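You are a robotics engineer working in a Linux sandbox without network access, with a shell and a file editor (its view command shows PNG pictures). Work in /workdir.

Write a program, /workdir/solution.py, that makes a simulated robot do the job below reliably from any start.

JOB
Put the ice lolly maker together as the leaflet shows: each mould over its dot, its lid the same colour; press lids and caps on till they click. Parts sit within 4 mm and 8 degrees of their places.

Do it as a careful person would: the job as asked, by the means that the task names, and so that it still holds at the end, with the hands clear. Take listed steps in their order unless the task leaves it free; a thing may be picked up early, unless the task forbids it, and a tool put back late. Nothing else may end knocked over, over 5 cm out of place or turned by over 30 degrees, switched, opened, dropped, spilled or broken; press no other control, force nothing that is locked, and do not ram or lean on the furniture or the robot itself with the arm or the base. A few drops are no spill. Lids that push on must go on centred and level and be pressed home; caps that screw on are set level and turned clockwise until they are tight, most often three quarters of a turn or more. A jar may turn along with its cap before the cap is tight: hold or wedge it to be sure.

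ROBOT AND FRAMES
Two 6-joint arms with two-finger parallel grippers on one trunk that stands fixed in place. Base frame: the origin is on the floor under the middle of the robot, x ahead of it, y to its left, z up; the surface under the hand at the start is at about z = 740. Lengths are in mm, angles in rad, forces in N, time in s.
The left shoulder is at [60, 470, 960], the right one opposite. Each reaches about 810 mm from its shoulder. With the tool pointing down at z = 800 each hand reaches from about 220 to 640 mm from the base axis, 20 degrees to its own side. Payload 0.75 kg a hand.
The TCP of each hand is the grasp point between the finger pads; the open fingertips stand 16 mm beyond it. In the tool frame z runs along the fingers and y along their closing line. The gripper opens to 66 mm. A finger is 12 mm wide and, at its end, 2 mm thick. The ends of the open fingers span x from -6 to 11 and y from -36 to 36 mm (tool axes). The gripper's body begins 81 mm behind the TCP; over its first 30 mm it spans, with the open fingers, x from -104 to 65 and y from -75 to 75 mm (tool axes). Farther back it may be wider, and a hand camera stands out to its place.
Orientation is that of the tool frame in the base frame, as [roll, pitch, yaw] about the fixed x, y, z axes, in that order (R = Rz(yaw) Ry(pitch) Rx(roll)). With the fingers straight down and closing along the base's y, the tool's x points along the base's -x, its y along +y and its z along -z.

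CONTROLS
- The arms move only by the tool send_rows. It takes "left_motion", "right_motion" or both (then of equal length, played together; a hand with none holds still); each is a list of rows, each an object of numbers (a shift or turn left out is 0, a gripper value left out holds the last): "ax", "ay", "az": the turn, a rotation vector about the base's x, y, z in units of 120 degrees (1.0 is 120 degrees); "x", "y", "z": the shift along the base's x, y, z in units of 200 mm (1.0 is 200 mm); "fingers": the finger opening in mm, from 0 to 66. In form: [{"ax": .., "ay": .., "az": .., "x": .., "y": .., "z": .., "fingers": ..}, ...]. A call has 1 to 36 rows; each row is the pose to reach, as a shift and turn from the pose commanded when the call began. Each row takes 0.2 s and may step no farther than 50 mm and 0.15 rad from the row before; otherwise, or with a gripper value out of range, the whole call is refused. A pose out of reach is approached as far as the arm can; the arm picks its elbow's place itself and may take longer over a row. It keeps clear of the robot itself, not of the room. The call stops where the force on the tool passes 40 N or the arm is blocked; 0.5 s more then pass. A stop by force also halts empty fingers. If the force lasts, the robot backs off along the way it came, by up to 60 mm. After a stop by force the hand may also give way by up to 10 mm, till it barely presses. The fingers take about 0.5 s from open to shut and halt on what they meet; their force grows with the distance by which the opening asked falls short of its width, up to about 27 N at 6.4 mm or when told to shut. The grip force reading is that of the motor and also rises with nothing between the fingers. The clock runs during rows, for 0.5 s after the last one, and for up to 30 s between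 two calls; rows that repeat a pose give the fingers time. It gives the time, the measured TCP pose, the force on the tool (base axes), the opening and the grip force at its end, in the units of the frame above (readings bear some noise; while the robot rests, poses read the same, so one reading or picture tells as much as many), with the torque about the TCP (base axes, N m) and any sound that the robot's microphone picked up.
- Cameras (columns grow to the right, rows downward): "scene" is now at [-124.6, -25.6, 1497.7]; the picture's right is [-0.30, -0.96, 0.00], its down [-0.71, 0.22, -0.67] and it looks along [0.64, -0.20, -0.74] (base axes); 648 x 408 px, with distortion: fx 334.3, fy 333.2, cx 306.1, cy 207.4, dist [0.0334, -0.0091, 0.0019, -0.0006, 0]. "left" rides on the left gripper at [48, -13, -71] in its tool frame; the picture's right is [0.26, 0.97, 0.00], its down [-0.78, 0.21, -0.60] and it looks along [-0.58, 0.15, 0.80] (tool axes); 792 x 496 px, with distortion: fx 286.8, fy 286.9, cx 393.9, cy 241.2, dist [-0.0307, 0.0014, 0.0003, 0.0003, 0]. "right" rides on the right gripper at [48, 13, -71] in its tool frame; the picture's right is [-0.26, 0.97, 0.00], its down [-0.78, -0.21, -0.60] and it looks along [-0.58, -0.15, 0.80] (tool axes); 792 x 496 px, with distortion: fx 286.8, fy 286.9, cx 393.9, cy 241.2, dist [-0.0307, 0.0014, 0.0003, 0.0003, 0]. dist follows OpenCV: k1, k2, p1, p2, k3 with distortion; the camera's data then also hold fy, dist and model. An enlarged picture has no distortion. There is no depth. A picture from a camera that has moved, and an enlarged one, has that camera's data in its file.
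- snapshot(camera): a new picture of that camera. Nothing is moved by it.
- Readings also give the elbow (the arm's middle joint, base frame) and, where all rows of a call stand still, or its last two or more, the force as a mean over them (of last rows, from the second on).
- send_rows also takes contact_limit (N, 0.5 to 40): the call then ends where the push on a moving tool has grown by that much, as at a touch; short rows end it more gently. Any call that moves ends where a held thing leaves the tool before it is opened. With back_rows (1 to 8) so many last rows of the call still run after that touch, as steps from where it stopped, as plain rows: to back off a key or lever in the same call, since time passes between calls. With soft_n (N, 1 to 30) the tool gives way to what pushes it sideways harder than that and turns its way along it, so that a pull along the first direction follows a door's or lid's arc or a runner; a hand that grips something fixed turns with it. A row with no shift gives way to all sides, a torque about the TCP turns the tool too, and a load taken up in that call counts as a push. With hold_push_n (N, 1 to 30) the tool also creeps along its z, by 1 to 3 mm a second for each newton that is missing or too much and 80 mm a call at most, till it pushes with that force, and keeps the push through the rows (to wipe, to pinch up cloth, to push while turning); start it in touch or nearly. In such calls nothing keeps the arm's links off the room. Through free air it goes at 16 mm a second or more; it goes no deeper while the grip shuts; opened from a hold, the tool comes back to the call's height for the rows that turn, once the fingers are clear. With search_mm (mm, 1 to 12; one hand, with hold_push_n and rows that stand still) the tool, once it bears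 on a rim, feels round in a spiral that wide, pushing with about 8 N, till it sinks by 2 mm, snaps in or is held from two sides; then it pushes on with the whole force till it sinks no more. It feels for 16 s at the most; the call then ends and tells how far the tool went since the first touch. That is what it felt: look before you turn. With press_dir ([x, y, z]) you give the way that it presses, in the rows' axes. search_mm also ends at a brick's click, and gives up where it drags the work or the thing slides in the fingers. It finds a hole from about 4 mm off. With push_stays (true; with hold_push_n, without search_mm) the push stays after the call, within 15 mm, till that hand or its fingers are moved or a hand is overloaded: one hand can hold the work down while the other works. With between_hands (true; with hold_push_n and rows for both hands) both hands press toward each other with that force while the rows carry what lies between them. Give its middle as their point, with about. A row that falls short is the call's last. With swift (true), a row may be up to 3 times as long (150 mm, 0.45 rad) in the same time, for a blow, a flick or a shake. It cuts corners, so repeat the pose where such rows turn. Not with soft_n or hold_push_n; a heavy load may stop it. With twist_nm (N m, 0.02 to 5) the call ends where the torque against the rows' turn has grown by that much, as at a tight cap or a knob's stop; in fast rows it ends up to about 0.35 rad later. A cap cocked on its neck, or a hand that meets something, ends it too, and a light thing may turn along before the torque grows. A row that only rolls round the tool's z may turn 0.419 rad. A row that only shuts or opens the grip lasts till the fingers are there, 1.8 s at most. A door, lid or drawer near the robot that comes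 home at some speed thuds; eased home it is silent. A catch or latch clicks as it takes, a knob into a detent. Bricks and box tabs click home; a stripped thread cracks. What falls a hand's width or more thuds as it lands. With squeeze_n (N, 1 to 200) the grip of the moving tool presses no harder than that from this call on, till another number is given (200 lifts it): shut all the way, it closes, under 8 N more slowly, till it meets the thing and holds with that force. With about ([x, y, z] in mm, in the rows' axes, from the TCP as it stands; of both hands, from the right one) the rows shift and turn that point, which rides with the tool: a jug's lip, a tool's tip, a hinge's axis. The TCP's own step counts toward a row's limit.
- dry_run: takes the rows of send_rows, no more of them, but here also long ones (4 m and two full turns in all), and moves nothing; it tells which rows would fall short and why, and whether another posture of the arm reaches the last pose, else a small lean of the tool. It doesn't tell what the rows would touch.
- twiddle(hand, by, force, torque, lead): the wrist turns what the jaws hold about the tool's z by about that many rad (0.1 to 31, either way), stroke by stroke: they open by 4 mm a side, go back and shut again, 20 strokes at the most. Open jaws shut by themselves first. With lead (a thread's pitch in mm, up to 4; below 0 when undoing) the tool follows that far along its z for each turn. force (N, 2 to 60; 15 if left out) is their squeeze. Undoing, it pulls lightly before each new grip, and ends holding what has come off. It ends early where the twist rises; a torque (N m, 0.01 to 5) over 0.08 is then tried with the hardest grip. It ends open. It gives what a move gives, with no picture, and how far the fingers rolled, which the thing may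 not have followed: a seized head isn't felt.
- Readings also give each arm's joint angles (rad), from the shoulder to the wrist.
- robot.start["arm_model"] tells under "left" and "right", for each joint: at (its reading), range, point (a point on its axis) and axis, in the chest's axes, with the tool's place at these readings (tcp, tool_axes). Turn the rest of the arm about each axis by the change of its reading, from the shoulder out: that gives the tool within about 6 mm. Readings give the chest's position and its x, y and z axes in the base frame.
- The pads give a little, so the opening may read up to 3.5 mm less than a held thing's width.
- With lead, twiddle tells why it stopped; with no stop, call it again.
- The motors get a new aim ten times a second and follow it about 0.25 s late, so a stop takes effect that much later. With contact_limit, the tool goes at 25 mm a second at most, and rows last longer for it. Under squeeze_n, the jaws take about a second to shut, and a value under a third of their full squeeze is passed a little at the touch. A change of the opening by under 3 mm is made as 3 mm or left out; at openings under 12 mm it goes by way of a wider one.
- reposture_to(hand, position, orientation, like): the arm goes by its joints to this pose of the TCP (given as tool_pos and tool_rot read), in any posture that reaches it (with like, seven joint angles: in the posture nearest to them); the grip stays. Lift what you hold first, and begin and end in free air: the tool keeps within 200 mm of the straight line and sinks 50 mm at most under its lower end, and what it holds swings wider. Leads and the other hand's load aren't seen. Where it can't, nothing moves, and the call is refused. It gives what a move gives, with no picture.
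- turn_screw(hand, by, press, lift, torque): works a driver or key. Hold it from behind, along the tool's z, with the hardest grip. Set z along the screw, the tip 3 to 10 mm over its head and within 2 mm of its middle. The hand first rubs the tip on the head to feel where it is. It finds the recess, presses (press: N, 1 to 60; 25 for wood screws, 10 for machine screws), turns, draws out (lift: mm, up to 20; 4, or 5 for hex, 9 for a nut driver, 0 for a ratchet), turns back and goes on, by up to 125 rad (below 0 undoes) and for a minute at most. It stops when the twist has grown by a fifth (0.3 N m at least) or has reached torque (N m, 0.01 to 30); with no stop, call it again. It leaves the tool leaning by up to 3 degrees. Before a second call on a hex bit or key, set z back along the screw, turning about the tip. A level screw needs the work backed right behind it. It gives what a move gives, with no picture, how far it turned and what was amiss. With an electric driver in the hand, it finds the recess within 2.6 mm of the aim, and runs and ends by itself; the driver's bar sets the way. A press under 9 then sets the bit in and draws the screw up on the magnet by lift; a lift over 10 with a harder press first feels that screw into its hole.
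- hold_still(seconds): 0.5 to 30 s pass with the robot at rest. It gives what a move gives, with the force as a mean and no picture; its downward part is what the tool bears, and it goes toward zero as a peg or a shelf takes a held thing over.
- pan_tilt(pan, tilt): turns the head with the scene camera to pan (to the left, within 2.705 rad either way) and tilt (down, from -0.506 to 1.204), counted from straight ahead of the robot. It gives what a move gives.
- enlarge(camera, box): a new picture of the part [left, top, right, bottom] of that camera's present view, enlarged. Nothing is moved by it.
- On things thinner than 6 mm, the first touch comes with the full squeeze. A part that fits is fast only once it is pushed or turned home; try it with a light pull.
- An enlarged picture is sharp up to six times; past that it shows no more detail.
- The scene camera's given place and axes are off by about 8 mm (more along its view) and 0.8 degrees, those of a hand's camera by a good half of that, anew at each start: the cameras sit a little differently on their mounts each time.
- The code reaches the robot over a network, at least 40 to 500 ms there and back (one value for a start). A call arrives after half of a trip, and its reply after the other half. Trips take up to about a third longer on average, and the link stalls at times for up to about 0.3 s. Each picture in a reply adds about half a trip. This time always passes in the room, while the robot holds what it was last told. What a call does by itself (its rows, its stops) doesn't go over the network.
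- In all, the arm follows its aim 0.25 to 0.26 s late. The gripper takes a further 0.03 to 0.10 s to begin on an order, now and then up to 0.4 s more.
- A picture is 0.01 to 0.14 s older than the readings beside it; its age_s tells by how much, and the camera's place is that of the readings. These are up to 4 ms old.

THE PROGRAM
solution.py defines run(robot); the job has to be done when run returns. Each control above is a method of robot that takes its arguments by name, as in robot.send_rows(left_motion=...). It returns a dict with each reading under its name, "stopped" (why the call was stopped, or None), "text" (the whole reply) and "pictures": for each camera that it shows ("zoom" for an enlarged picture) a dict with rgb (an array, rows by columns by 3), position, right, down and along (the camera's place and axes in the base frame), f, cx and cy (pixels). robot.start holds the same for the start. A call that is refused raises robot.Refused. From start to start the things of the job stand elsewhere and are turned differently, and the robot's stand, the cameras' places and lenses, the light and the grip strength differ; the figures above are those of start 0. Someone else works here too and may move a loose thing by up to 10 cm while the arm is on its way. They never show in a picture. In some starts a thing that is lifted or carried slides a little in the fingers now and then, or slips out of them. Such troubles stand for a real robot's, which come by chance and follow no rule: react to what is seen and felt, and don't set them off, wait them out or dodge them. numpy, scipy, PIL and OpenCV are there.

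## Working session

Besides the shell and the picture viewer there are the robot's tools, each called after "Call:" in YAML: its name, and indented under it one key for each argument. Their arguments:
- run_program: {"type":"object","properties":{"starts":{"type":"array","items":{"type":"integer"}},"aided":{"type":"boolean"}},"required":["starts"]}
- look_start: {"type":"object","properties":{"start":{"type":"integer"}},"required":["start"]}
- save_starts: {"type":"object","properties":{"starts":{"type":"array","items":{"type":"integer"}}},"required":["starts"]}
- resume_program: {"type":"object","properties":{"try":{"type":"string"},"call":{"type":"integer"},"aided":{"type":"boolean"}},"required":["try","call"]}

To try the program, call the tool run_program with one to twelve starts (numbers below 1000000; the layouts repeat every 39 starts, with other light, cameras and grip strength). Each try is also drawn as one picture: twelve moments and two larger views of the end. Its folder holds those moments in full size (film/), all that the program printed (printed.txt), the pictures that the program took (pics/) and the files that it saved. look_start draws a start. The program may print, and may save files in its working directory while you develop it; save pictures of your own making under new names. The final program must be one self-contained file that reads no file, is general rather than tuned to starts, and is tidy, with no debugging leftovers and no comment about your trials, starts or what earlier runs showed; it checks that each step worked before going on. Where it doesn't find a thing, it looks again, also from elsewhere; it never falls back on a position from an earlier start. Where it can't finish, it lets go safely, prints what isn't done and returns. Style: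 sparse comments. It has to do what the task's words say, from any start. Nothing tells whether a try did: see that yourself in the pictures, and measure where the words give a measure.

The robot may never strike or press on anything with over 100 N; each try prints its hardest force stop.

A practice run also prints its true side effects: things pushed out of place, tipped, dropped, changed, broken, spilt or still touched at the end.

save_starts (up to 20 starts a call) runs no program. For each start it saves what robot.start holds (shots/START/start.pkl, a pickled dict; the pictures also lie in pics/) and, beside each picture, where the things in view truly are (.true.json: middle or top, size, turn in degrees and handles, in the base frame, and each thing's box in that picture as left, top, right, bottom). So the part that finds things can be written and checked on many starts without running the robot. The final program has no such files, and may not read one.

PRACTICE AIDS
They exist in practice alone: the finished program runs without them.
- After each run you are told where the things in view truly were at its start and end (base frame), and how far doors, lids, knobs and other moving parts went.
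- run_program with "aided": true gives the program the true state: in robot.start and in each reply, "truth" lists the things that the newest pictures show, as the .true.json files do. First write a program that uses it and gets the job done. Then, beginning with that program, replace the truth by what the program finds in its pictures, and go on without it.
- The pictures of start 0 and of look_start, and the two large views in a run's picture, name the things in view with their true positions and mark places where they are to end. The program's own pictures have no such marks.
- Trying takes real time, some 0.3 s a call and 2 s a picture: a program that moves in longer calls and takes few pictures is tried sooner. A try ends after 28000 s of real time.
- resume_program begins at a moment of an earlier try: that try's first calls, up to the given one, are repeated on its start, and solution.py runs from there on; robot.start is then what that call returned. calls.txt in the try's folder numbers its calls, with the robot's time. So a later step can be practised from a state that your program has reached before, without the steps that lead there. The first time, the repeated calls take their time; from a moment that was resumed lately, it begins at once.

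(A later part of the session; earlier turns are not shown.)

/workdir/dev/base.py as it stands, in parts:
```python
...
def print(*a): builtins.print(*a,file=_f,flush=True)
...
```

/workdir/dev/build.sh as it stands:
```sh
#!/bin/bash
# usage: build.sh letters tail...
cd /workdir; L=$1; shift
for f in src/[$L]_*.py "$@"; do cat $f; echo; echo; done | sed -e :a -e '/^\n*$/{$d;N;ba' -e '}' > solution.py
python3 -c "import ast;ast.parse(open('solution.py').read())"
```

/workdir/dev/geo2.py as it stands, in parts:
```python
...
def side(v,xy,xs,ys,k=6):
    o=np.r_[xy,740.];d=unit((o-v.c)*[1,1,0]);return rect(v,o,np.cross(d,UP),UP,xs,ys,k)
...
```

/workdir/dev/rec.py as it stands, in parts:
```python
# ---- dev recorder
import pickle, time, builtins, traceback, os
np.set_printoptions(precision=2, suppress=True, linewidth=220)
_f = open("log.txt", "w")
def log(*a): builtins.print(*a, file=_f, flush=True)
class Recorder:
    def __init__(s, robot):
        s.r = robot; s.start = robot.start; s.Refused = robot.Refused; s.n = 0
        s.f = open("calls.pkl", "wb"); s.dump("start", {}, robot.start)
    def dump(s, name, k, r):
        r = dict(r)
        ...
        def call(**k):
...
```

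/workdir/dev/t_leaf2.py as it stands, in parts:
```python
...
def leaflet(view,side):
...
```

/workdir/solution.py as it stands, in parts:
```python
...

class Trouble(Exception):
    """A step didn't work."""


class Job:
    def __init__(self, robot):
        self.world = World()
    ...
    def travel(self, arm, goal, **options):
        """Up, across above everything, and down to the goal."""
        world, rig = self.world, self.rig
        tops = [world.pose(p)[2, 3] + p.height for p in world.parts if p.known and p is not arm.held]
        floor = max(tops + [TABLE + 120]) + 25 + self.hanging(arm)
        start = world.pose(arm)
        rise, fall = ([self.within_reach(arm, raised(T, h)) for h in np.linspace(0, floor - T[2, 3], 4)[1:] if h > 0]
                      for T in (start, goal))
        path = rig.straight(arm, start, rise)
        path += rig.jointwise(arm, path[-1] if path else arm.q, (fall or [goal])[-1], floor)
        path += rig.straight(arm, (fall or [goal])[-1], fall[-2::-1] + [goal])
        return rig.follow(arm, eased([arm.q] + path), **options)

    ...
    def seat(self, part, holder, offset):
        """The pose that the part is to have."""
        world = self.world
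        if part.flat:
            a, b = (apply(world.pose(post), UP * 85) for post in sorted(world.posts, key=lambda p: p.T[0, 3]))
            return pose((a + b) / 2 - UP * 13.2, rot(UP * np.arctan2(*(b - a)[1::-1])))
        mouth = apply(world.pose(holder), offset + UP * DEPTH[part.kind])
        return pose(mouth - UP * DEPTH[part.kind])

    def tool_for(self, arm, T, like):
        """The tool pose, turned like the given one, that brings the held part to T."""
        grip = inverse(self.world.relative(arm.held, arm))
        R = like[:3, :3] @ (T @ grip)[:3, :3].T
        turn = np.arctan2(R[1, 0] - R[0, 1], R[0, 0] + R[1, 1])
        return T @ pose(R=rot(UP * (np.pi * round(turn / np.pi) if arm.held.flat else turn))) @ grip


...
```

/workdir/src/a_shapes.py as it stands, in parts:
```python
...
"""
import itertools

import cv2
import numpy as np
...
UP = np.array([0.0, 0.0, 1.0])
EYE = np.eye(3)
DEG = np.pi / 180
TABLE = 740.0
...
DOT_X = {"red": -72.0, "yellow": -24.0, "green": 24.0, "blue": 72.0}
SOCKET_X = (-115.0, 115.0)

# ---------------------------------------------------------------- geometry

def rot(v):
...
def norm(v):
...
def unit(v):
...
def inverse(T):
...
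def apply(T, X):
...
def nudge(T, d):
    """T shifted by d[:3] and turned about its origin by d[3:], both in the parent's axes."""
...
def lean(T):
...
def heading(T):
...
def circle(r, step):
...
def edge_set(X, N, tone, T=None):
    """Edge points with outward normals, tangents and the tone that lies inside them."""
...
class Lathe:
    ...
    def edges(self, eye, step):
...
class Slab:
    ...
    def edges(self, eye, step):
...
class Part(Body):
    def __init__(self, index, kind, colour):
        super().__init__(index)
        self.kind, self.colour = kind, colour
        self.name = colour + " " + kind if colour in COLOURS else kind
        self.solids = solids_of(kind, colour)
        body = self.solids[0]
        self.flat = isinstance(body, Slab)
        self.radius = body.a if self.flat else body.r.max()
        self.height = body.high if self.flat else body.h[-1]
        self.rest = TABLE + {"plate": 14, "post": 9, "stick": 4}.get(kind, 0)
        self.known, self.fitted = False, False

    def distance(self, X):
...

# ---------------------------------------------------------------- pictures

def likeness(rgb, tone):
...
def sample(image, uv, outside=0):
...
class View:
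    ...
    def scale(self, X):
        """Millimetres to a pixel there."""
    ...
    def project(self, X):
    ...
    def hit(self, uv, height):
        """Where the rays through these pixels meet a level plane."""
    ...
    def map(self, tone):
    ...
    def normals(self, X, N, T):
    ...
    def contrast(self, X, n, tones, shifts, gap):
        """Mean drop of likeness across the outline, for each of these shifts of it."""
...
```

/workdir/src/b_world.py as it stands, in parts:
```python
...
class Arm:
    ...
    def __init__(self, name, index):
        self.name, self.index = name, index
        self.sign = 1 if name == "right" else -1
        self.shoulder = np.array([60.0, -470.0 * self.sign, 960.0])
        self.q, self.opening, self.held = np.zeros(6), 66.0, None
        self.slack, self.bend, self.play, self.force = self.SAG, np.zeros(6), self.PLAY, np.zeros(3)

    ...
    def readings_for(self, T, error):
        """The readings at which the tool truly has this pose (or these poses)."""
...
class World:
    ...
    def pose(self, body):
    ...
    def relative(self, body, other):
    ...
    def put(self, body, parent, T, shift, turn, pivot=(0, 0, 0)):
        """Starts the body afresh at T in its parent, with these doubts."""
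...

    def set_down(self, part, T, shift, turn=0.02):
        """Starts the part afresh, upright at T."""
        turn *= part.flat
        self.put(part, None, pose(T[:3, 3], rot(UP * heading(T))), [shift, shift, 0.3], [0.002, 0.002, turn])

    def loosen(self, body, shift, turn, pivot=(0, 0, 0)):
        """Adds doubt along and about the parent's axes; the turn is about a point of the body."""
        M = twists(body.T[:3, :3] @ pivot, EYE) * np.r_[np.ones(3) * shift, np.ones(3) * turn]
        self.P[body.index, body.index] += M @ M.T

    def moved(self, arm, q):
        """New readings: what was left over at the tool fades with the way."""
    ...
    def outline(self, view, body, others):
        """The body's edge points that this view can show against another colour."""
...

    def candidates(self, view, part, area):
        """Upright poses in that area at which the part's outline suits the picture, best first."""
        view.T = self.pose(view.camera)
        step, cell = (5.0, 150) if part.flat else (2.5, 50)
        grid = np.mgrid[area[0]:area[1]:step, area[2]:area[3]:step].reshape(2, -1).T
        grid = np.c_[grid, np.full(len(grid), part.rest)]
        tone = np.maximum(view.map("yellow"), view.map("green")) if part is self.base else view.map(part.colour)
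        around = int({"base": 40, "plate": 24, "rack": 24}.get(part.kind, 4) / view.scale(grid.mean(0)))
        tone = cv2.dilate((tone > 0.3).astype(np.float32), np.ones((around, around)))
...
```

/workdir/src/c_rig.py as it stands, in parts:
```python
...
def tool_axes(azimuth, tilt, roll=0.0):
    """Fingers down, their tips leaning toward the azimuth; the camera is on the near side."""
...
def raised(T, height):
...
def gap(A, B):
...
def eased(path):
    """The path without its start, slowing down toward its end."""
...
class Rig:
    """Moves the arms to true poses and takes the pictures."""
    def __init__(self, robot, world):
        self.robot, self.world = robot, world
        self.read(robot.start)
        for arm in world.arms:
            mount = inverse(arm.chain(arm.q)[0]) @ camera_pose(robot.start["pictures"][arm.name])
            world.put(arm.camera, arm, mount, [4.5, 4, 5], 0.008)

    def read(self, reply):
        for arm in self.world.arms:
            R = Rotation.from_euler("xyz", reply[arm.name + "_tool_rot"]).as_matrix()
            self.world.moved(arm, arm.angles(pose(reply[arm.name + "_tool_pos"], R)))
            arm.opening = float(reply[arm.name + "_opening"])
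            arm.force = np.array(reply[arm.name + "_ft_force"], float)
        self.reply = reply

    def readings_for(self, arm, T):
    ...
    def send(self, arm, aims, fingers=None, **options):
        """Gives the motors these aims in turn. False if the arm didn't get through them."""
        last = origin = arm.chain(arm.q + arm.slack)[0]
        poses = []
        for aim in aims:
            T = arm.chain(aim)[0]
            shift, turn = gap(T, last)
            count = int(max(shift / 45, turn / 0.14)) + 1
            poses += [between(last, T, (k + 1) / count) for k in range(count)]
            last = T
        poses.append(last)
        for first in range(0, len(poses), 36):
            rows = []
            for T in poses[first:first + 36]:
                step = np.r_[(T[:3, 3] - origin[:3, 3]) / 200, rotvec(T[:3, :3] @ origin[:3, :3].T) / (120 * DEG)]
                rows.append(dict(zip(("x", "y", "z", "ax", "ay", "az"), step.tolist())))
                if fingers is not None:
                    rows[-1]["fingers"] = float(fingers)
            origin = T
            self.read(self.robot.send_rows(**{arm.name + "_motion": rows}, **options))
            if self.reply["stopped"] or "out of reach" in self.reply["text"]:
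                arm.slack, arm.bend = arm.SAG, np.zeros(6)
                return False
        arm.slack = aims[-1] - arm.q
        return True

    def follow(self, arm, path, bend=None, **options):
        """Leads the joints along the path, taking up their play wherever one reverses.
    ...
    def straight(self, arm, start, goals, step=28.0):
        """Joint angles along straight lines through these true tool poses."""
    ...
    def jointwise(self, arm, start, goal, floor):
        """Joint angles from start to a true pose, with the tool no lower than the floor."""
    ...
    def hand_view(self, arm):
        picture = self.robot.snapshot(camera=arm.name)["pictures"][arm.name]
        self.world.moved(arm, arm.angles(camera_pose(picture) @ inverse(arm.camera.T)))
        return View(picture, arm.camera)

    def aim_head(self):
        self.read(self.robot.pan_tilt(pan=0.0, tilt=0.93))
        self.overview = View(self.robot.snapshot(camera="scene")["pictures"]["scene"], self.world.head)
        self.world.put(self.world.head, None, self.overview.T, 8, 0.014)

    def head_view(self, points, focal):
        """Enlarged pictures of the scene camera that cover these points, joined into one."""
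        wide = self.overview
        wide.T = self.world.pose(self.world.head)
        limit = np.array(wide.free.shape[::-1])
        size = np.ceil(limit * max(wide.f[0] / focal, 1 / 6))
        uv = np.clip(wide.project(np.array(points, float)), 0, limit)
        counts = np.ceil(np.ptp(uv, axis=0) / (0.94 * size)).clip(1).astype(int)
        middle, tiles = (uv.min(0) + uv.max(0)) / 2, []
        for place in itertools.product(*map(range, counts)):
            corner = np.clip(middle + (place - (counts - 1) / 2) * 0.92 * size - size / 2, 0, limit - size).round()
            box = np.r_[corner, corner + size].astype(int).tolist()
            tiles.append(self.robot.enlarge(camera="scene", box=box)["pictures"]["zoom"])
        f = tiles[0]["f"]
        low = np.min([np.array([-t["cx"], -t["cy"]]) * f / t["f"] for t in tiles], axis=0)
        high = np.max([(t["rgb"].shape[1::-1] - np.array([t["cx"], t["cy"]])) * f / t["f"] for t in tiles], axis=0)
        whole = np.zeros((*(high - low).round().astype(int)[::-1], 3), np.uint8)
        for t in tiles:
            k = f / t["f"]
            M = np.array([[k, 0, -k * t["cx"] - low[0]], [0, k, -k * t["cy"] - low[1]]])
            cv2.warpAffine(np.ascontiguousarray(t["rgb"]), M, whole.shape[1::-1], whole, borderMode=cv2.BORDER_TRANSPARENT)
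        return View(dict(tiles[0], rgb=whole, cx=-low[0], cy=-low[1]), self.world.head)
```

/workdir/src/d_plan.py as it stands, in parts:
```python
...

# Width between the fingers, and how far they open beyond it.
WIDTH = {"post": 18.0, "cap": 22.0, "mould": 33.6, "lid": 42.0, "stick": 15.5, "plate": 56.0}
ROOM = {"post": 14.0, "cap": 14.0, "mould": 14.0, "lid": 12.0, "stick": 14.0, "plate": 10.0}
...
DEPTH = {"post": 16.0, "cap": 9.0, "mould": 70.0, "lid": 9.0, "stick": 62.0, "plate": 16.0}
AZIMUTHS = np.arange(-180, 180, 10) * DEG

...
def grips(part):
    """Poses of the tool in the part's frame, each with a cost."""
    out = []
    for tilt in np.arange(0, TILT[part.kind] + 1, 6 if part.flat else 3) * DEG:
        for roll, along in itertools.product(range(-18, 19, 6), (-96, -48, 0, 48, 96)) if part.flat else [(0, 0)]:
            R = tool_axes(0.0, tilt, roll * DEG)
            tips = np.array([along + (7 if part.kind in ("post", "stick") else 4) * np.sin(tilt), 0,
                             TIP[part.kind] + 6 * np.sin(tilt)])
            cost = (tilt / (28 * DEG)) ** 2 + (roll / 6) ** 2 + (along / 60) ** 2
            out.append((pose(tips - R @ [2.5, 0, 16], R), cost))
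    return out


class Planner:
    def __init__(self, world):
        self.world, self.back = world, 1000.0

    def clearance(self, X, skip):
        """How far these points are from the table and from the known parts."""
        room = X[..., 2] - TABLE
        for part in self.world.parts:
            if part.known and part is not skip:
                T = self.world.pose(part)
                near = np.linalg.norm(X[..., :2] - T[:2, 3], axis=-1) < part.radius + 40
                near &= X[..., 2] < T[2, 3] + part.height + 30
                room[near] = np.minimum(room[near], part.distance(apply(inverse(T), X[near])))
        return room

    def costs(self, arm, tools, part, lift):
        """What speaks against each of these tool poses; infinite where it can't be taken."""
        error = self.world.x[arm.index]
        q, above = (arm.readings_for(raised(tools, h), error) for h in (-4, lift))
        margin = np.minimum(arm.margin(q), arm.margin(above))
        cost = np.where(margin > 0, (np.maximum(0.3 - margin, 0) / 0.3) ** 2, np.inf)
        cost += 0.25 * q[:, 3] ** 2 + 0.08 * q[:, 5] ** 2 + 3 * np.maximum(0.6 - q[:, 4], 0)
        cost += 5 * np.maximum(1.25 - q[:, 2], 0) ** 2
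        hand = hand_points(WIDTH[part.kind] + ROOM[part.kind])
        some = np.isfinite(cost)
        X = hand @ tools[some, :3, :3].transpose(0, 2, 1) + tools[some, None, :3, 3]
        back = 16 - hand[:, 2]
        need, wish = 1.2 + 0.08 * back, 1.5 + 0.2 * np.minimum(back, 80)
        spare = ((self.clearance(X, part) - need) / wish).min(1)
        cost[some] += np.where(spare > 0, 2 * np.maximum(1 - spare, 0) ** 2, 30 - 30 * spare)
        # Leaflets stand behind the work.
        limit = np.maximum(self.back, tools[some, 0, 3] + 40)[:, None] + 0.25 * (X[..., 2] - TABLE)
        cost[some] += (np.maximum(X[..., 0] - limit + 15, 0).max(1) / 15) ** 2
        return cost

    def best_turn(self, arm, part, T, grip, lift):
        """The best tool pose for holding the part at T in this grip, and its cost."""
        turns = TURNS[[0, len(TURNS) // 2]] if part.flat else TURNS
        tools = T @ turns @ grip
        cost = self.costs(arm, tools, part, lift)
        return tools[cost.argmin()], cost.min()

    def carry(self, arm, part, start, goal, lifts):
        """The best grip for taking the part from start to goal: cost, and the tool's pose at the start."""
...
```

View /workdir/v/a.png

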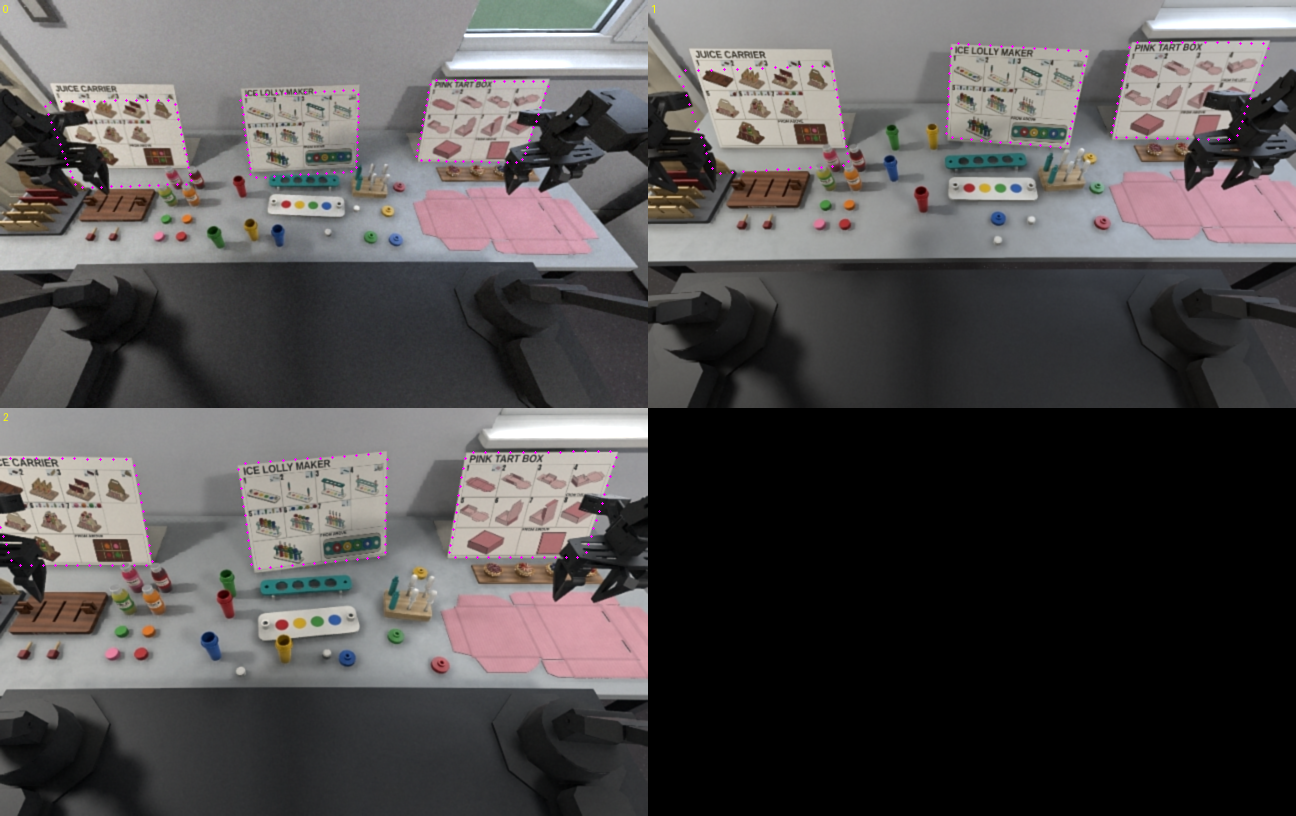

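```bash
cd /workdir && cp -r src v/src_011 && python3 - <<'EOF'
import re
def sub(f,a,b,n=1):
    s=open(f).read();assert s.count(a)>=1,(f,a);open(f,'w').write(s.replace(a,b) if n==0 else s.replace(a,b,n))
# ---- shapes
sub('src/a_shapes.py','''        self.known, self.fitted = False, False
''','''        self.known, self.seat = False, None

    def holders(self):
        """The parts that this one sits in, from the nearest down."""
        return [self.parent] + self.parent.holders() if isinstance(self.parent, Part) else []
''')
sub('src/a_shapes.py','''# ---------------------------------------------------------------- geometry
''','''class Trouble(Exception):
    """A step didn't work."""


# ---------------------------------------------------------------- geometry
''')
sub('src/a_shapes.py','''# ---------------------------------------------------------------- pictures
''','''class Leaflet:
    """The board that leans back in about that direction to the side."""
    ACROSS, UPWARD = np.array([0, 212.0, 0]), 150 * np.array([np.sin(0.55), 0, np.cos(0.55)])

    def __init__(self, view, side):
        t = np.linspace(-0.9, 0.9, 12)[:, None]
        rims = [edge_set(self.UPWARD + sign * a + t * b, sign * unit(a) + 0 * t, "white", unit(b) + 0 * t)
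                for a, b in itertools.permutations((self.ACROSS, self.UPWARD)) for sign in (-1, 1)]
        X, N, tangents, tones = map(np.concatenate, zip(*rims))
        grid, best = np.mgrid[-130:150:6, -300:300:6, 0:1].reshape(3, -1).T, -np.inf
        for yaw in np.arange(-20, 21, 2.5) * DEG:
            R = rot(UP * yaw)
            T = pose([650, side, TABLE], R)
            score = view.contrast(apply(T, X), view.normals(apply(T, X), N @ R.T, tangents @ R.T)[1], tones, grid, 2.5)
            if score.max() > best:
                best, self.T = score.max(), pose(T[:3, 3] + grid[score.argmax()], R)

    def distance(self, X):
        X, slope = apply(inverse(self.T), X), unit(self.UPWARD)
        beyond = [X @ np.cross(slope, EYE[1]), np.abs(X[..., 1]) - norm(self.ACROSS), X @ slope - 2 * norm(self.UPWARD)]
        return np.max(beyond, axis=0)


# ---------------------------------------------------------------- pictures
''')
# ---- world
s=open('src/b_world.py').read()
i=s.index('    def set_down(self');j=s.index('    def loosen(self')
s=s[:i]+s[j:]
i=s.index('    def candidates(self')
s=s[:i]+'''    def best_fit(self, view, part, parent, starts, spread=None):
        """Keeps the best fit from several starts: each a bonus, a pose and its doubts."""
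        best = (0, part.known, part.parent, part.T, self.x, self.P)
        x, P = self.x, self.P
        for bonus, *start in starts:
            self.x, self.P = x.copy(), P.copy()
            self.put(part, parent, *start)
            share = self.sight(view, part, 0.55, spread) or 0
            if share >= 0.55 and share + bonus > best[0]:
                best = (share + bonus, True, parent, part.T, self.x, self.P)
        score, part.known, part.parent, part.T, self.x, self.P = best
        return score > 0

    def candidates(self, view, part, area, yaws):
        """Upright poses in that area at which the part's outline suits the picture, best first."""
        view.T = self.pose(view.camera)
        step, cell = (5.0, 150) if part.flat else (2.5, 50)
        grid = np.mgrid[area[0]:area[1]:step, area[2]:area[3]:step].reshape(2, -1).T
        grid = np.c_[grid, np.full(len(grid), part.rest)]
        tone = np.maximum(view.map("yellow"), view.map("green")) if part is self.base else view.map(part.colour)
        around = int({"base": 130, "plate": 24, "rack": 24}.get(part.kind, 4) / view.scale(grid.mean(0)))
        tone = cv2.dilate((tone > 0.3).astype(np.float32), np.ones((around, around)))
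        grid = grid[sample(tone, view.project(grid + UP * 0.7 * part.height)) > 0.5]
        cells = np.unique(grid[:, :2] // cell, axis=0, return_inverse=True)[1].ravel()
        found = []
        for k, yaw in itertools.product(set(cells), yaws):
            places = grid[cells == k]
            T = pose(places.mean(0), rot(UP * yaw))
            X, N, tangents, tones = part.edges(apply(inverse(T), view.eye), 12 if part.flat else 4)
            some = slice(None, None, len(X) // 50 + 1)
            X, N, tangents = apply(T, X[some]), N[some] @ T[:3, :3].T, tangents[some] @ T[:3, :3].T
            score = view.contrast(X, view.normals(X, N, tangents)[1], tones[some], places - T[:3, 3],
                                  step / view.scale(T[:3, 3]) * (1.2 if part.flat else 0.8))
            for j in np.argsort(-score)[:1 if part.flat else 20]:
                found.append((score[j], pose(places[j], T[:3, :3])))
        others = [(p, inverse(self.pose(p))) for p in self.parts
                  if p.known and p.colour == part.colour and part not in p.holders()]
        best = []
        for score, T in sorted(found, key=lambda f: -f[0]):
            if not score > 0.22 or len(best) == 5:
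                break
            line = T[:3, 3] + UP * part.height / 2 + np.outer(np.arange(0, 200, 4), unit(view.eye - T[:3, 3]))
            taken = any(p.distance(apply(back, line)).min() < 1 for p, back in others)
            if not taken and all(norm((T - B)[:2, 3]) > 15 for _, B in best):
                best.append((score, T))
        return best

    def find(self, view, part, area):
        """Looks for the part anywhere in the area (x from, x to, y from, y to)."""
        yaws = np.arange(0, 360 if part is self.base else 1 + 179 * part.flat, 5) * DEG
        if any(p.parent is part for p in self.parts):
            yaws = heading(self.pose(part)) + np.arange(-85, 90, 5) * DEG
        starts = [(score, T, [40, 40, 0.3], [0.002, 0.002, 0.1 * part.flat])
                  for score, T in self.candidates(view, part, area, yaws)]
        return self.best_fit(view, part, None, starts, 10 if part.flat else 3.5)
'''
open('src/b_world.py','w').write(s)
# ---- rig
sub('src/c_rig.py','''        self.robot, self.world = robot, world
''','''        self.robot, self.world, self.clicked = robot, world, False
''')
sub('src/c_rig.py','''    def read(self, reply):
        for arm in self.world.arms:
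            R =''','''    def call(self, control, **arguments):
        try:
            reply = getattr(self.robot, control)(**arguments)
        except self.robot.Refused as refusal:
            raise Trouble(f"{control} was refused: {refusal}")
        self.clicked |= any(sound in str(reply.get("heard")) for sound in ("snap", "click"))
        return reply

    def read(self, reply):
        for arm in self.world.arms:
            R =''')
sub('src/c_rig.py','''            arm.force = np.array(reply[arm.name + "_ft_force"], float)
        self.reply = reply
''','''            arm.force = np.array(reply[arm.name + "_ft_force"], float)
        return reply
''')
sub('src/c_rig.py','''            self.read(self.robot.send_rows(**{arm.name + "_motion": rows}, **options))
            if self.reply["stopped"] or "out of reach" in self.reply["text"]:
                arm.slack, arm.bend = arm.SAG, np.zeros(6)
                return False
        arm.slack = aims[-1] - arm.q
        return True
''','''            reply = self.read(self.call("send_rows", **{arm.name + "_motion": rows}, **options))
            done = not reply["stopped"] and "out of reach" not in reply["text"]
            arm.slack, arm.bend = (aims[-1] - arm.q, arm.bend) if done else (arm.SAG, np.zeros(6))
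            if arm.held and arm.opening < arm.span / 2:
                part, arm.held = arm.held, None
                part.known = False
                raise Trouble(f"the {part.name} slipped out of the fingers")
            if not done:
                return False
        return True
''')
sub('src/c_rig.py','self.robot.snapshot(camera=arm.name)','self.call("snapshot", camera=arm.name)')
sub('src/c_rig.py','self.robot.pan_tilt(pan','self.call("pan_tilt", pan')
sub('src/c_rig.py','self.robot.snapshot(camera="scene")','self.call("snapshot", camera="scene")')
sub('src/c_rig.py','self.robot.enlarge(camera','self.call("enlarge", camera')
sub('src/b_world.py','self.q, self.opening, self.held = np.zeros(6), 66.0, None','self.q, self.opening, self.held, self.span = np.zeros(6), 66.0, None, 0.0')
# ---- plan
s=open('src/d_plan.py').read()
i=s.index('# Width between');j=s.index('AZIMUTHS =')
s=s[:i]+'''# Width between the fingers; how far they open; the height in the part that the fingertips reach down to
# and how far they may miss it; the lean allowed to the hand; how deep the part goes into its seat.
Handling = namedtuple("Handling", "width opening tip band tilt depth")
HANDLING = {"post": Handling(17.7, 32, 50.0, 5.0, 57, 16), "plate": Handling(55.5, 66, -3.5, 3.0, 42, 16),
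            "cap": Handling(22.0, 36, 3.6, 1.8, 42, 9), "mould": Handling(33.5, 48, 76.0, 2.5, 54, 70),
            "lid": Handling(41.8, 54, 2.8, 2.0, 42, 9), "stick": Handling(15.3, 30, 82.0, 5.0, 48, 62)}
'''+s[j:]
s=s.replace('TILT[part.kind]','HANDLING[part.kind].tilt').replace('TIP[part.kind]','HANDLING[part.kind].tip').replace('WIDTH[part.kind] + ROOM[part.kind]','HANDLING[part.kind].opening')
s=s.replace('self.world, self.back = world, 1000.0','self.world, self.leaflets, self.shunned = world, [], []')
s=s.replace('''from the table and from the known parts."""
        room = X[..., 2] - TABLE
''','''from the table, the leaflets and the known parts."""
        room = np.min([X[..., 2] - TABLE] + [leaflet.distance(X) - 10 for leaflet in self.leaflets], axis=0)
''')
i=s.index('        # Leaflets stand');j=s.index('    def best_turn')
s=s[:i]+'''        # Bottles of another job stand to the left.
        among = np.minimum(np.minimum(X[..., 1] - 295, TABLE + 100 - X[..., 2]), X[..., 0] - 380)
        cost[some] += np.clip(among.max(1) / 5, 0, 4)
        for other, T in self.shunned:
            alike = (np.linalg.norm(tools[:, :3] - T[:3], axis=1) < [0.4, 0.4, 0.4, 40]).all(1)
            cost += 1.5 * alike * (other is arm)
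        return cost

'''+s[j:]
open('src/d_plan.py','w').write(s)
sub('src/a_shapes.py','import itertools\n','import itertools\nfrom collections import namedtuple\n')
EOF
cat > src/e_job.py <<'EOF'
# ---------------------------------------------------------------- looking and moving

AREA = (215, 790, -540, 420)
PADS = np.array([2.5, 0, 12])


class Worker:
    def __init__(self, robot):
        self.world = World()
        self.rig, self.planner = Rig(robot, self.world), Planner(self.world)

    def look(self, view, wanted=()):
        """Fits what the picture shows; gives the wanted parts that it bears out."""
        world, arm, seen = self.world, view.camera.parent, set()
        if arm and not arm.held:
            world.sight(view, arm.fingers)
        view.T = world.pose(view.camera)
        for part in dict.fromkeys([world.base, *wanted, *world.parts]):
            near = view.scale(apply(world.pose(part), UP * part.height / 2)) < 1.1 and part is not world.rack
            if part.known and (near or part in wanted):
                shifty = part in wanted and (part is world.base or isinstance(part.parent, Arm))
                need = 0.4 if part in wanted and not shifty else 0.55
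                share = world.sight(view, part, need)
                if share is not None and (share >= need or shifty and self.regain(view, part)):
                    seen.add(part)
        return seen

    def regain(self, view, part):
        """Fits a part that has slid on the table or in the fingers."""
        T = self.world.relative(part, part.parent)
        if part.parent is None:
            starts = [(0, nudge(T, np.r_[0, 0, 0, UP * turn]), [7, 7, 0.3], [0.002, 0.002, 0.03]) for turn in (0, -0.06, 0.06)]
        else:
            starts = [(-0.1 * abs(turn), pose(PADS, rot(EYE[1] * turn)) @ pose(-PADS) @ T, [4, 0.5, 4], [0.04, 0.07, 0.04],
                       apply(inverse(T), PADS)) for turn in (0, -0.13, 0.13, -0.3, 0.3, -0.5, 0.5)]
        return self.world.best_fit(view, part, part.parent, starts)

    def head_look(self, *wanted):
        points = [apply(self.world.pose(p), UP * p.height * k) for p in wanted for k in (0, 1)]
        return self.look(self.rig.head_view([(np.min(points, 0) + np.max(points, 0)) / 2], 2000), wanted)

    def check(self, arm, *groups, twice=False):
        """Makes sure that one part of each group is where it is taken to be."""
        wanted = [part for group in groups for part in group]
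        seen = self.look(self.rig.hand_view(arm), wanted)
        if twice or not all(seen.intersection(group) for group in groups):
            seen |= self.head_look(*wanted)
        for group in groups:
            if not seen.intersection(group):
                raise Trouble(f"the {group[0].name} isn't seen where it should be")

    def survey(self):
        """Looks over the table and finds what is new or has moved."""
        world = self.world
        for arm in world.arms:
            self.park(arm)
        if not world.head.known:
            self.rig.aim_head()
            self.planner.leaflets = [Leaflet(self.rig.overview, side) for side in (0, -600)]
        view = self.rig.head_view(list(itertools.product(AREA[:2], AREA[2:], (TABLE, TABLE + 110))), 1300)
        for part in world.parts:
            if part.known and part.parent is None:
                world.loosen(part, [2, 2, 0], [0, 0, 0.02 * part.flat])
                share = world.sight(view, part)
                part.known = share is None or share >= 0.5
        for _ in range(2):
            self.search(view, AREA)
        self.look(view, [part for part in world.parts if part.known and part.parent is world.rack])

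    def missing(self):
        world = self.world
        return [p for p in world.moulds + [world.base, world.plate, world.rack] + world.lids + world.caps if not p.known]

    def search(self, view, area):
        for part in self.missing():
            if self.world.find(view, part, area) and part is self.world.rack and self.world.posts[0].parent is None:
                self.fill_rack(view)

    def sweep(self):
        """Searches with the hands' cameras for what the head doesn't see."""
        for arm in self.world.arms[::-1]:
            for x, y in (330, -380), (500, -370), (470, -160), (310, -100):
                if self.missing():
                    azimuth = np.arctan2(y + 470, x - 60) * arm.sign
                    self.travel(arm, pose([x, y * arm.sign, 1000], tool_axes(azimuth, (x - 400) / 500)))
                    view = self.rig.hand_view(arm)
                    self.look(view)
                    middle = view.hit(view.centre, TABLE)[0]
                    self.search(view, np.clip(np.repeat(middle[:2], 2) + [-220, 220, -220, 220],
                                              np.repeat(AREA[::2], 2), np.repeat(AREA[1::2], 2)))

    def fill_rack(self, view):
        world = self.world
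        T = world.pose(world.rack)
        teal = [sample(view.map("teal"), view.project(apply(T, list(itertools.product([x], (-25, 25), range(35, 90, 5))))))
                for x in (-45, 45)]
        end = 45 if teal[1].sum() > teal[0].sum() else -45
        for part, (x, y) in zip(world.posts + world.sticks, itertools.product((end, 0, -end), (-25, 25))):
            world.put(part, world.rack, pose([x, y, part.rest - TABLE]), [0.5, 0.5, 0.3], [0.015, 0.015, 0], UP * 12)

    def calibrate(self):
        """Lets each hand look at the base from two sides."""
        world = self.world
        x, y = world.pose(world.base)[:2, 3]
        before = world.x.copy(), world.P.copy(), world.base.T
        try:
            for arm in world.arms:
                for azimuth, tilt, dx, dy, z in (30, 10, -100, -90, 950), (75, 25, -40, -150, 920):
                    self.travel(arm, pose([x + dx, y + dy * arm.sign, z], tool_axes(azimuth * arm.sign * DEG, tilt * DEG)))
                    if world.base not in self.look(self.rig.hand_view(arm), [world.base]):
                        raise Trouble(f"the {arm.name} hand doesn't see the base")
            self.park(world.arms[1])
            if world.base not in self.head_look(world.base) or norm(world.base.T - before[2]):
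                raise Trouble("the base has moved")
        except Trouble:
            world.x, world.P, world.base.T = before
            raise

    def within_reach(self, arm, T):
        T = T.copy()
        while self.rig.readings_for(arm, T)[2] < arm.LOW[2] - 0.06:
            T[:2, 3] += 3 * unit(arm.shoulder[:2] - T[:2, 3])
        return T

    def floor(self, arm):
        """The height of the tool at which it and its load clear everything."""
        world = self.world
        tops = [world.pose(p)[2, 3] + p.height for p in world.parts if p.known and not isinstance(p.parent, Arm)]
        hanging = world.pose(arm)[2, 3] - world.pose(arm.held)[2, 3] + 20 * arm.held.flat if arm.held else 0
        return max(tops + [TABLE + 120]) + 25 + max(hanging, 25)

    def travel(self, arm, goal, **options):
        """Up, across above everything, and down to the goal."""
        world, rig = self.world, self.rig
        if abs(goal[1, 3] - arm.shoulder[1]) > 40:
            self.park(world.arms[arm is world.arms[0]])
        start, goal, floor = world.pose(arm), self.within_reach(arm, goal), self.floor(arm)
        rise, fall = ([self.within_reach(arm, raised(T, h)) for h in np.linspace(0, floor - T[2, 3], 4)[1:] if h > 3]
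                      for T in (start, goal))
        path = rig.straight(arm, start, rise)
        path += rig.jointwise(arm, path[-1] if path else arm.q, (fall or [goal])[-1], floor - 10)
        path += rig.straight(arm, (fall or [goal])[-1], fall[-2::-1] + [goal])
        if not rig.follow(arm, eased([arm.q] + path), **options) and gap(world.pose(arm), goal)[0] > 25:
            raise Trouble(f"the {arm.name} hand was stopped on its way")

    def park(self, arm):
        T = pose([330 if arm.held else 260, -480 * arm.sign, 1040], tool_axes(0, 0))
        if gap(T, self.world.pose(arm))[0] > 40:
            self.travel(arm, T)

    def lift(self, arm, height):
        self.rig.line(arm, [self.within_reach(arm, raised(self.world.pose(arm), height))])

    def settle(self, arm, goal, point, side, band, tries):
        """Brings a point of the tool that near to the goal's, sideways and in height. Gives the miss."""
        for left in range(tries, -1, -1):
            miss = apply(self.world.pose(arm), point) - apply(goal, point)
            level = abs(miss[2]) < band
            if level and norm(miss[:2]) < side or not left:
                return miss
            if norm(miss) > 26:
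                self.rig.line(arm, [goal])
            else:
                self.rig.creep(arm, raised(goal, miss[2] * level), point)

    def sink(self, arm, goal, point, depth, force):
        """Lowers a point of the tool to the goal's, and presses there with up to that force. Gives the height left."""
        def height():
            return apply(self.world.pose(arm), point)[2] - apply(goal, point)[2]

        push = 0
        for _ in range(30):
            before = height()
            step = min(22, before - 8) if 13 < before < depth - 6 else np.clip(before + 1, 1, 5)
            went = self.rig.creep(arm, raised(goal, before - step), point, push)
            gain = before - height()
            if self.rig.clicked or height() < -2.8 or not went:
                break
            if gain > step + 3:
                push = max(push - 4, 0)
            elif gain < 0.3 * step or height() < 0:
                if push >= (force if height() < 3 else 8 if height() > depth - 4 else 16):
                    break
                push += 4
        return height()


# ---------------------------------------------------------------- the job

class Seat:
    """A place for one of these parts: in another part, or on the table if the holder is None."""

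    def __init__(self, parts, holder, T):
        self.parts, self.holder, self.T, self.part, self.done = parts, holder, T, None, False
        self.depth = HANDLING[parts[0].kind].depth if holder else 2.0
        self.clicks = bool(holder) and parts[0].kind in ("cap", "lid")
        if holder and holder.kind == "rack":
            self.depth = holder.height - T[2, 3]


class Job(Worker):
    def __init__(self, robot):
        super().__init__(robot)
        w = self.world
        self.stages = [[Seat(w.posts, w.base, pose([x, 0, 12])) for x in SOCKET_X],
                       [Seat([w.plate], w.base, pose([0, 0, 84]))],
                       [Seat(w.caps, w.plate, pose([x, 0, 7.5])) for x in SOCKET_X],
                       [Seat([mould], w.plate, pose([DOT_X[mould.colour], 0, -62.9])) for mould in w.moulds],
                       [Seat([lid], mould, pose([0, 0, 79])) for lid, mould in zip(w.lids, w.moulds)],
                       [Seat(w.sticks, lid, pose([0, 0, -42])) for lid in w.lids]]
        self.seats = [seat for stage in self.stages for seat in stage]

    def upright(self, part):
        T = self.world.pose(part)
        return pose(T[:3, 3], rot(UP * heading(T)))

    def goal(self, seat):
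        """The pose that the part is to have."""
        world = self.world
        if seat.holder is None:
            return seat.T
        if seat.parts == [world.plate]:
            a, b = (apply(world.pose(socket.part), UP * 85) for socket in self.stages[0])
            return pose((a + b) / 2 - UP * 13.2, rot(UP * np.arctan2(*(b - a)[1::-1])))
        return pose(apply(world.pose(seat.holder) @ seat.T, UP * seat.depth) - UP * seat.depth)

    def tool_for(self, arm, T, like):
        """The tool pose, turned like the given one, that brings the held part to T."""
        grip = inverse(self.world.relative(arm.held, arm))
        R = like[:3, :3] @ (T @ grip)[:3, :3].T
        turn = np.arctan2(R[1, 0] - R[0, 1], R[0, 0] + R[1, 1])
        return T @ pose(R=rot(UP * (np.pi * round(turn / np.pi) if arm.held.flat else turn))) @ grip

    def spare_seats(self, part):
        """Free places on the table that both hands reach."""
        spots = np.array(list(itertools.product((290, 330, 370), range(-200, 201, 40), [TABLE])), float)
        room = self.planner.clearance(spots + UP * 50, part)
        order = np.argsort(np.abs(spots[:, 1]) + 0.5 * spots[:, 0] + 20 * (50 - room))
        return [Seat([part], None, pose(spots[k])) for k in order[:3]]

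    def choose(self, stage):
        """The next move of this stage: its cost, the tool's pose at the grip, the arm, the part and its seat."""
        def moves(part, start, seat):
            return [(*self.planner.carry(arm, part, start, self.goal(seat), (35, seat.depth + 12)), arm, part, seat)
                    for arm in self.world.arms]

        def cheapest(some):
            return min(some, key=lambda move: move[0])

        loose = [p for p in dict.fromkeys(p for seat in stage for p in seat.parts) if not p.seat]
        for part in loose + loose[0].holders() + stage[0].holder.holders() + [stage[0].holder]:
            if not part.known:
                raise Trouble(f"the {part.name} isn't found")
        supply = np.mean([self.upright(part)[:3, 3] for part in loose], axis=0)
        seats = sorted((s for s in stage if not s.part), key=lambda s: -norm(self.goal(s)[:3, 3] - supply))
        direct = []
        for seat in seats:
            direct += [move for part in loose if part in seat.parts for move in moves(part, self.upright(part), seat)]
            if cheapest(direct)[0] < 4:
                return cheapest(direct)
        best = cheapest(direct)
        for part in loose if loose[0].kind in ("cap", "mould", "lid") else ():
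            seat = next(seat for seat in seats if part in seat.parts)
            for spare in self.spare_seats(part):
                cost, *first = cheapest(moves(part, self.upright(part), spare))
                best = cheapest([best, (cost + cheapest(moves(part, spare.T, seat))[0] + 2.5, *first)])
        if best[0] == np.inf:
            raise Trouble(f"no hand reaches the {best[3].name} and its place")
        return best

    def pick(self, arm, part, tool):
        world, rig, how = self.world, self.rig, HANDLING[part.kind]
        grip, over = inverse(self.upright(part)) @ tool, part.height - how.tip
        self.planner.shunned.append((arm, tool))
        back = min((self.floor(arm) - tool[2, 3]) / -tool[2, 2], 130)
        self.travel(arm, pose([*(tool[:2, 3] - back * tool[:2, 2]), self.floor(arm)], tool[:3, :3]), fingers=how.opening)
        self.check(arm, [part])
        self.travel(arm, raised(self.upright(part) @ grip, over + 9))
        self.check(arm, [part])
        self.settle(arm, raised(self.upright(part) @ grip, over + 4), PADS, 2.5, 8, 2)
        miss = self.settle(arm, self.upright(part) @ grip, PADS, 1.3, how.band, 5)
        if norm(miss[:2]) > 3.5 or abs(miss[2]) > how.band + 2:
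            raise Trouble(f"the fingers don't get round the {part.name}")
        self.check(arm, [part])
        rig.grip(arm, 0)
        if not how.width - 3.5 < arm.opening < how.width + 1.5:
            rig.grip(arm, how.opening)
            raise Trouble(f"the fingers didn't close on the {part.name}")
        self.origin = Seat([part], part.parent, part.T if part.parent else self.upright(part))
        T = world.relative(part, arm)
        pivot = apply(inverse(T), PADS) * [part.flat, 0, 1]
        T[1, 3] -= apply(T, pivot)[1]
        world.put(part, arm, T, [1, 0.5, 1], 0.03, pivot)
        arm.held, arm.span = part, arm.opening
        self.lift(arm, 32)
        if self.origin.holder:
            world.loosen(world.rack, [2, 2, 0], [0, 0, 0.02])
        self.planner.shunned.pop()

    def inspect(self, arm, seat, twice=False):
        """Looks at the held part and at where it goes."""
        part = arm.held
        self.world.loosen(part, [1, 0.1, 1], [0.01, 0.03, 0.01], apply(inverse(part.T), PADS))
        under = [seat.holder] + seat.holder.holders() if seat.holder else []
        posts = self.world.posts if part.flat and under else []
        self.check(arm, *filter(None, ([part], under + posts)), twice=twice)

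    def place(self, arm, seat):
        world, rig, part = self.world, self.rig, arm.held

        def best_tool():
            tool, cost = self.planner.best_turn(arm, part, self.goal(seat), inverse(world.relative(part, arm)), seat.depth + 12)
            if cost == np.inf:
                raise Trouble(f"the {part.name} can't be brought to its place in this grip")
            return tool

        tool = best_tool()
        hanging = tool[2, 3] - self.goal(seat)[2, 3] - world.pose(arm)[2, 3] + world.pose(part)[2, 3]
        self.travel(arm, raised(tool, max(self.floor(arm) + hanging - tool[2, 3], seat.depth + 20)))
        self.inspect(arm, seat)
        if gap(self.tool_for(arm, self.goal(seat), tool), tool)[1] > 6 * DEG:
            tool = best_tool()
        for offset in (0, 0), (0, 0), (1.5, 0), (-1.5, 0), (0, 1.5), (0, -1.5):
            rig.line(arm, [self.within_reach(arm, raised(self.tool_for(arm, self.goal(seat), tool), seat.depth + 10))])
            self.inspect(arm, seat, part.kind in ("post", "plate", "stick") or offset != (0, 0))
            aim, foot = self.tool_for(arm, self.goal(seat), tool), world.relative(part, arm)[:3, 3]
            aim[:2, 3] += offset
            rig.clicked = False
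            self.settle(arm, raised(aim, seat.depth + 4.5), foot, 1.0, 3.2, 4)
            left = self.sink(arm, aim, foot, seat.depth, 20 if seat.clicks else 4 if seat.holder else 0)
            rig.creep(arm, world.pose(arm), foot, 0)
            if left < 3 or rig.clicked:
                return self.release(arm, seat)
            self.lift(arm, seat.depth + 6 - left)
            self.jostled()
        self.planner.shunned.append((arm, tool))
        raise Trouble(f"the {part.name} doesn't go into its place")

    def release(self, arm, seat):
        part, how = arm.held, HANDLING[arm.held.kind]
        T = seat.T if seat.holder else pose([*self.upright(part)[:2, 3], part.rest], self.upright(part)[:3, :3])
        arm.held = None
        self.rig.grip(arm, how.opening)
        self.world.put(part, seat.holder, T, [2, 2, 0.3], [0.002, 0.002, 0.02 * part.flat])
        if seat in self.seats:
            seat.part, part.seat, seat.done = part, seat, self.rig.clicked or not seat.clicks
        self.jostled()
        self.lift(arm, part.height - how.tip + 14)
        self.check(arm, [part], *filter(None, [part.holders()]))

    def jostled(self):
        """After a touch, the base may have slid and what sits in it may have shifted within its play."""
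        self.world.loosen(self.world.base, [2, 2, 0], [0, 0, 0.01])
        for seat in self.seats:
            if seat.part and seat.part.flat:
                self.world.put(seat.part, seat.holder, seat.T, [0.8, 0.8, 0.3], [0.005, 0.003, 0.005])
            elif seat.part:
                tilt = 0.01 if seat.clicks else 0.02
                self.world.put(seat.part, seat.holder, seat.T, 0.4, [tilt, tilt, 0], UP * seat.depth / 2)

    def press(self, seat):
        """Presses a lid or cap with the fingertips until it clicks."""
        world, rig, part = self.world, self.rig, seat.part
        height, opening = (17.0, 0) if part.kind == "cap" else (11.4, 24)
        _, tool, arm = min(((*self.planner.carry(arm, part, self.upright(part), self.upright(part), (20, 20)), arm)
                            for arm in world.arms), key=lambda move: move[0])
        self.planner.shunned.append((arm, tool))
        corner = np.array([2.5 + 6 * min(1, -tool[2, 0] / 0.1), 0, 16])

        def aim():
            return pose(apply(world.pose(part), UP * height) - tool[:3, :3] @ corner, tool[:3, :3])

        self.travel(arm, raised(aim(), 22), fingers=HANDLING[part.kind].opening)
        self.check(arm, [part], part.holders())
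        rig.grip(arm, opening)
        rig.clicked = False
        self.settle(arm, raised(aim(), 6), corner, 1.5, 3, 4)
        self.sink(arm, aim(), corner, 0, 32)
        seat.done = rig.clicked
        rig.creep(arm, world.pose(arm), corner, 0)
        self.lift(arm, 25)
        self.jostled()
        if not seat.done:
            raise Trouble(f"the {part.name} doesn't click")

    def advance(self, stage):
        """Takes the next step of this stage."""
        for seat in stage:
            if seat.part and not seat.done:
                return self.press(seat)
        if not any(arm.held for arm in self.world.arms):
            _, tool, self.arm, part, self.target = self.choose(stage)
            self.pick(self.arm, part, tool)
        self.place(self.arm, self.target)

    def persist(self, step, *arguments):
        """Tries a step, and after any trouble looks over the table and tries again."""
        for left in range(6, -1, -1):
            try:
                if left < 6:
                    self.survey()
                    self.sweep()
                return step(*arguments)
            except Trouble as trouble:
                print(f"Trouble: {trouble}.")
                if not left:
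                    raise

    def prepare(self):
        if not self.world.head.known:
            self.survey()
        if not self.world.base.known:
            raise Trouble("the base isn't found")
        self.calibrate()
        self.sweep()

    def assemble(self):
        self.persist(self.prepare)
        for stage in self.stages:
            while not all(seat.done for seat in stage):
                self.persist(self.advance, stage)
        for arm in self.world.arms:
            self.park(arm)


def run(robot):
    job = Job(robot)
    job.assemble()
EOF
cat > dev/trace.py <<'EOF'
def azt(T):
    z=T[:3,2];y=T[:3,1];return f'az{np.arctan2(-y[0],y[1])/DEG:.0f} tilt{np.arccos(np.clip(-z[2],-1,1))/DEG:.0f}'
_run=run
def run(robot):
    rec=Recorder(robot);t0=time.time()
    def wrap(cls,name,fn):
        old=getattr(cls,name);setattr(cls,name,lambda s,*a,**k:fn(old,s,*a,**k))
    shares={}
    def sight(old,s,view,body,*a):
        r=old(s,view,body,*a);shares[body]=r;return r
    wrap(World,'sight',sight)
    def overlay(w,view,parts,tag=''):
        view.T=w.pose(view.camera)
        im=np.clip(view.image*1.15,0,255).astype(np.uint8)[...,::-1].copy();others=[(p,w.pose(p)) for p in w.parts if p.known]
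        k=2 if im.shape[1]<1000 else 1
        im=cv2.resize(im,None,fx=k,fy=k,interpolation=cv2.INTER_LINEAR)
        for p,ok in parts:
            for u in view.project(w.outline(view,p,[o for o in others if o[0] is not p])[0]): cv2.circle(im,tuple(int(c) for c in ((u+.5)*k-.5).round()),1,(255,0,255) if ok else(0,255,255),-1)
        os.makedirs('ov',exist_ok=True);cv2.imwrite(f'ov/{rec.n:04d}{tag}.jpg',im,[1,85])
    def look(old,s,view,wanted=()):
        w=s.world;ref=view.camera.parent;shares.clear()
        before={p:(inverse(w.pose(view.camera))@w.pose(p)) for p in wanted}
        seen=old(s,view,wanted);view.T=w.pose(view.camera)
        def shift(p):
            c=UP*p.height/2;return norm(apply(inverse(view.T)@w.pose(p),c)-apply(before[p],c))
        f=lambda x:'-' if x is None else f'{x:.2f}'
        log(f'  [{rec.n}] look',ref.name if ref else 'head',' '.join(f'{p.name}={f(shares.get(p))}{"" if p in seen else "X"}/d{shift(p):.1f}'+(f'/L{lean(w.pose(p))/DEG:.0f}' if lean(w.pose(p))>.03 else '') for p in wanted),'|',' '.join(f'{p.name[:1]}{p.kind[:2]}:{x:.1f}' for p,x in shares.items() if x is not None and p not in wanted and x<.55 and p.kind!='fingers'))
        overlay(w,view,[(p,p in seen) for p,x in shares.items() if x is not None and p.kind!='fingers' and p.known])
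        return seen
    wrap(Worker,'look',look)
    def regain(old,s,view,part):
        a=shares.get(part);T=s.world.relative(part,part.parent);r=old(s,view,part);g=gap(T,s.world.relative(part,part.parent));log(f'  [{rec.n}] REGAIN',part.name,f'{a:.2f}',r,f'{g[0]:.1f}mm {g[1]/DEG:.1f}deg');return r
    wrap(Worker,'regain',regain)
    def search(old,s,view,area):
        m=s.missing();old(s,view,area)
        if m:
            log(f'  [{rec.n}] search',' '.join(f'{p.name}{s.world.pose(p)[:2,3].round().astype(int).tolist() if p.known else " MISSING"}' for p in m));overlay(s.world,view,[(p,1) for p in s.world.parts if p.known],'s')
    wrap(Worker,'search',search)
    def settle(old,s,arm,goal,*a):
        n=rec.n;m=old(s,arm,goal,*a);log(f'  [{rec.n}] settle',rec.n-n,m.round(1),f'{gap(s.world.pose(arm),goal)[1]/DEG:.1f}deg');return m
    wrap(Worker,'settle',settle)
    track=[None]
    def creep(old,s,arm,goal,point,push=None):
        r=old(s,arm,goal,point,push)
        if track[0]:
            g,out=track[0];d=apply(s.world.pose(arm),point)-apply(g,point);out.append(f'p{push}:{d[2]:.1f}({d[0]:.0f},{d[1]:.0f})F{arm.force[2]:.0f}'+'*'*s.clicked)
        return r
    wrap(Rig,'creep',creep)
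    def sink(old,s,arm,goal,*a):
        track[0]=(goal,[])
        try: return old(s,arm,goal,*a)
        finally: log(f'  [{rec.n}] sink',' '.join(track[0][1]));track[0]=None
    wrap(Worker,'sink',sink)
    def choose(old,s,stage):
        t=time.process_time();c,tool,arm,part,seat=r=old(s,stage);log(f'[{rec.n}] {part.name} at',s.world.pose(part)[:2,3].round(),'->',seat.holder.name if seat.holder else 'RELAY',seat.T[:2,3],arm.name,f'cost {c:.1f}',azt(tool),f'cpu {time.process_time()-t:.1f} real {time.time()-t0:.0f}');return r
    wrap(Job,'choose',choose)
    def press(old,s,seat):
        log(f'[{rec.n}] PRESS',seat.part.name);return old(s,seat)
    wrap(Job,'press',press)
    def release(old,s,arm,seat):
        p=arm.held;log(f'  [{rec.n}] release',azt(s.world.pose(arm)),'opening',arm.opening,'span',arm.span);return old(s,arm,seat)
    wrap(Job,'release',release)
    def call(old,s,control,**k):
        r=old(s,control,**k)
        extra=[l[:150] for l in r['text'].split('\n') if control=='send_rows' and l and not l.startswith(('time_s','left','right_','right joints','chest','head pan','stops so far','heard: snap'))]
        if r.get('stopped') or extra or r.get('heard') not in(None,'snap'): log(f'  [{rec.n}] !!',r.get('stopped'),r.get('heard'),extra)
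        return r
    wrap(Rig,'call',call)
    oi=Trouble.__init__
    Trouble.__init__=lambda s,*a:(oi(s,*a),log(f'[{rec.n}] TROUBLE',*a))[0]
    try: _run(rec)
    except Exception: log(traceback.format_exc());print('EXC',traceback.format_exc()[-300:])
    log(f'[{rec.n}] END real {time.time()-t0:.0f} cpu {time.process_time():.0f}')
EOF
dev/build.sh abcde dev/rec.py dev/trace.py && python3 -m pyflakes solution.py 2>/dev/null | head; grep -n "fitted\|WIDTH\|DEPTH\[" src/*.py
```

```text
src/a_shapes.py:3:Every picture is fitted with outline models of the parts. One Kalman filter holds the poses of
```

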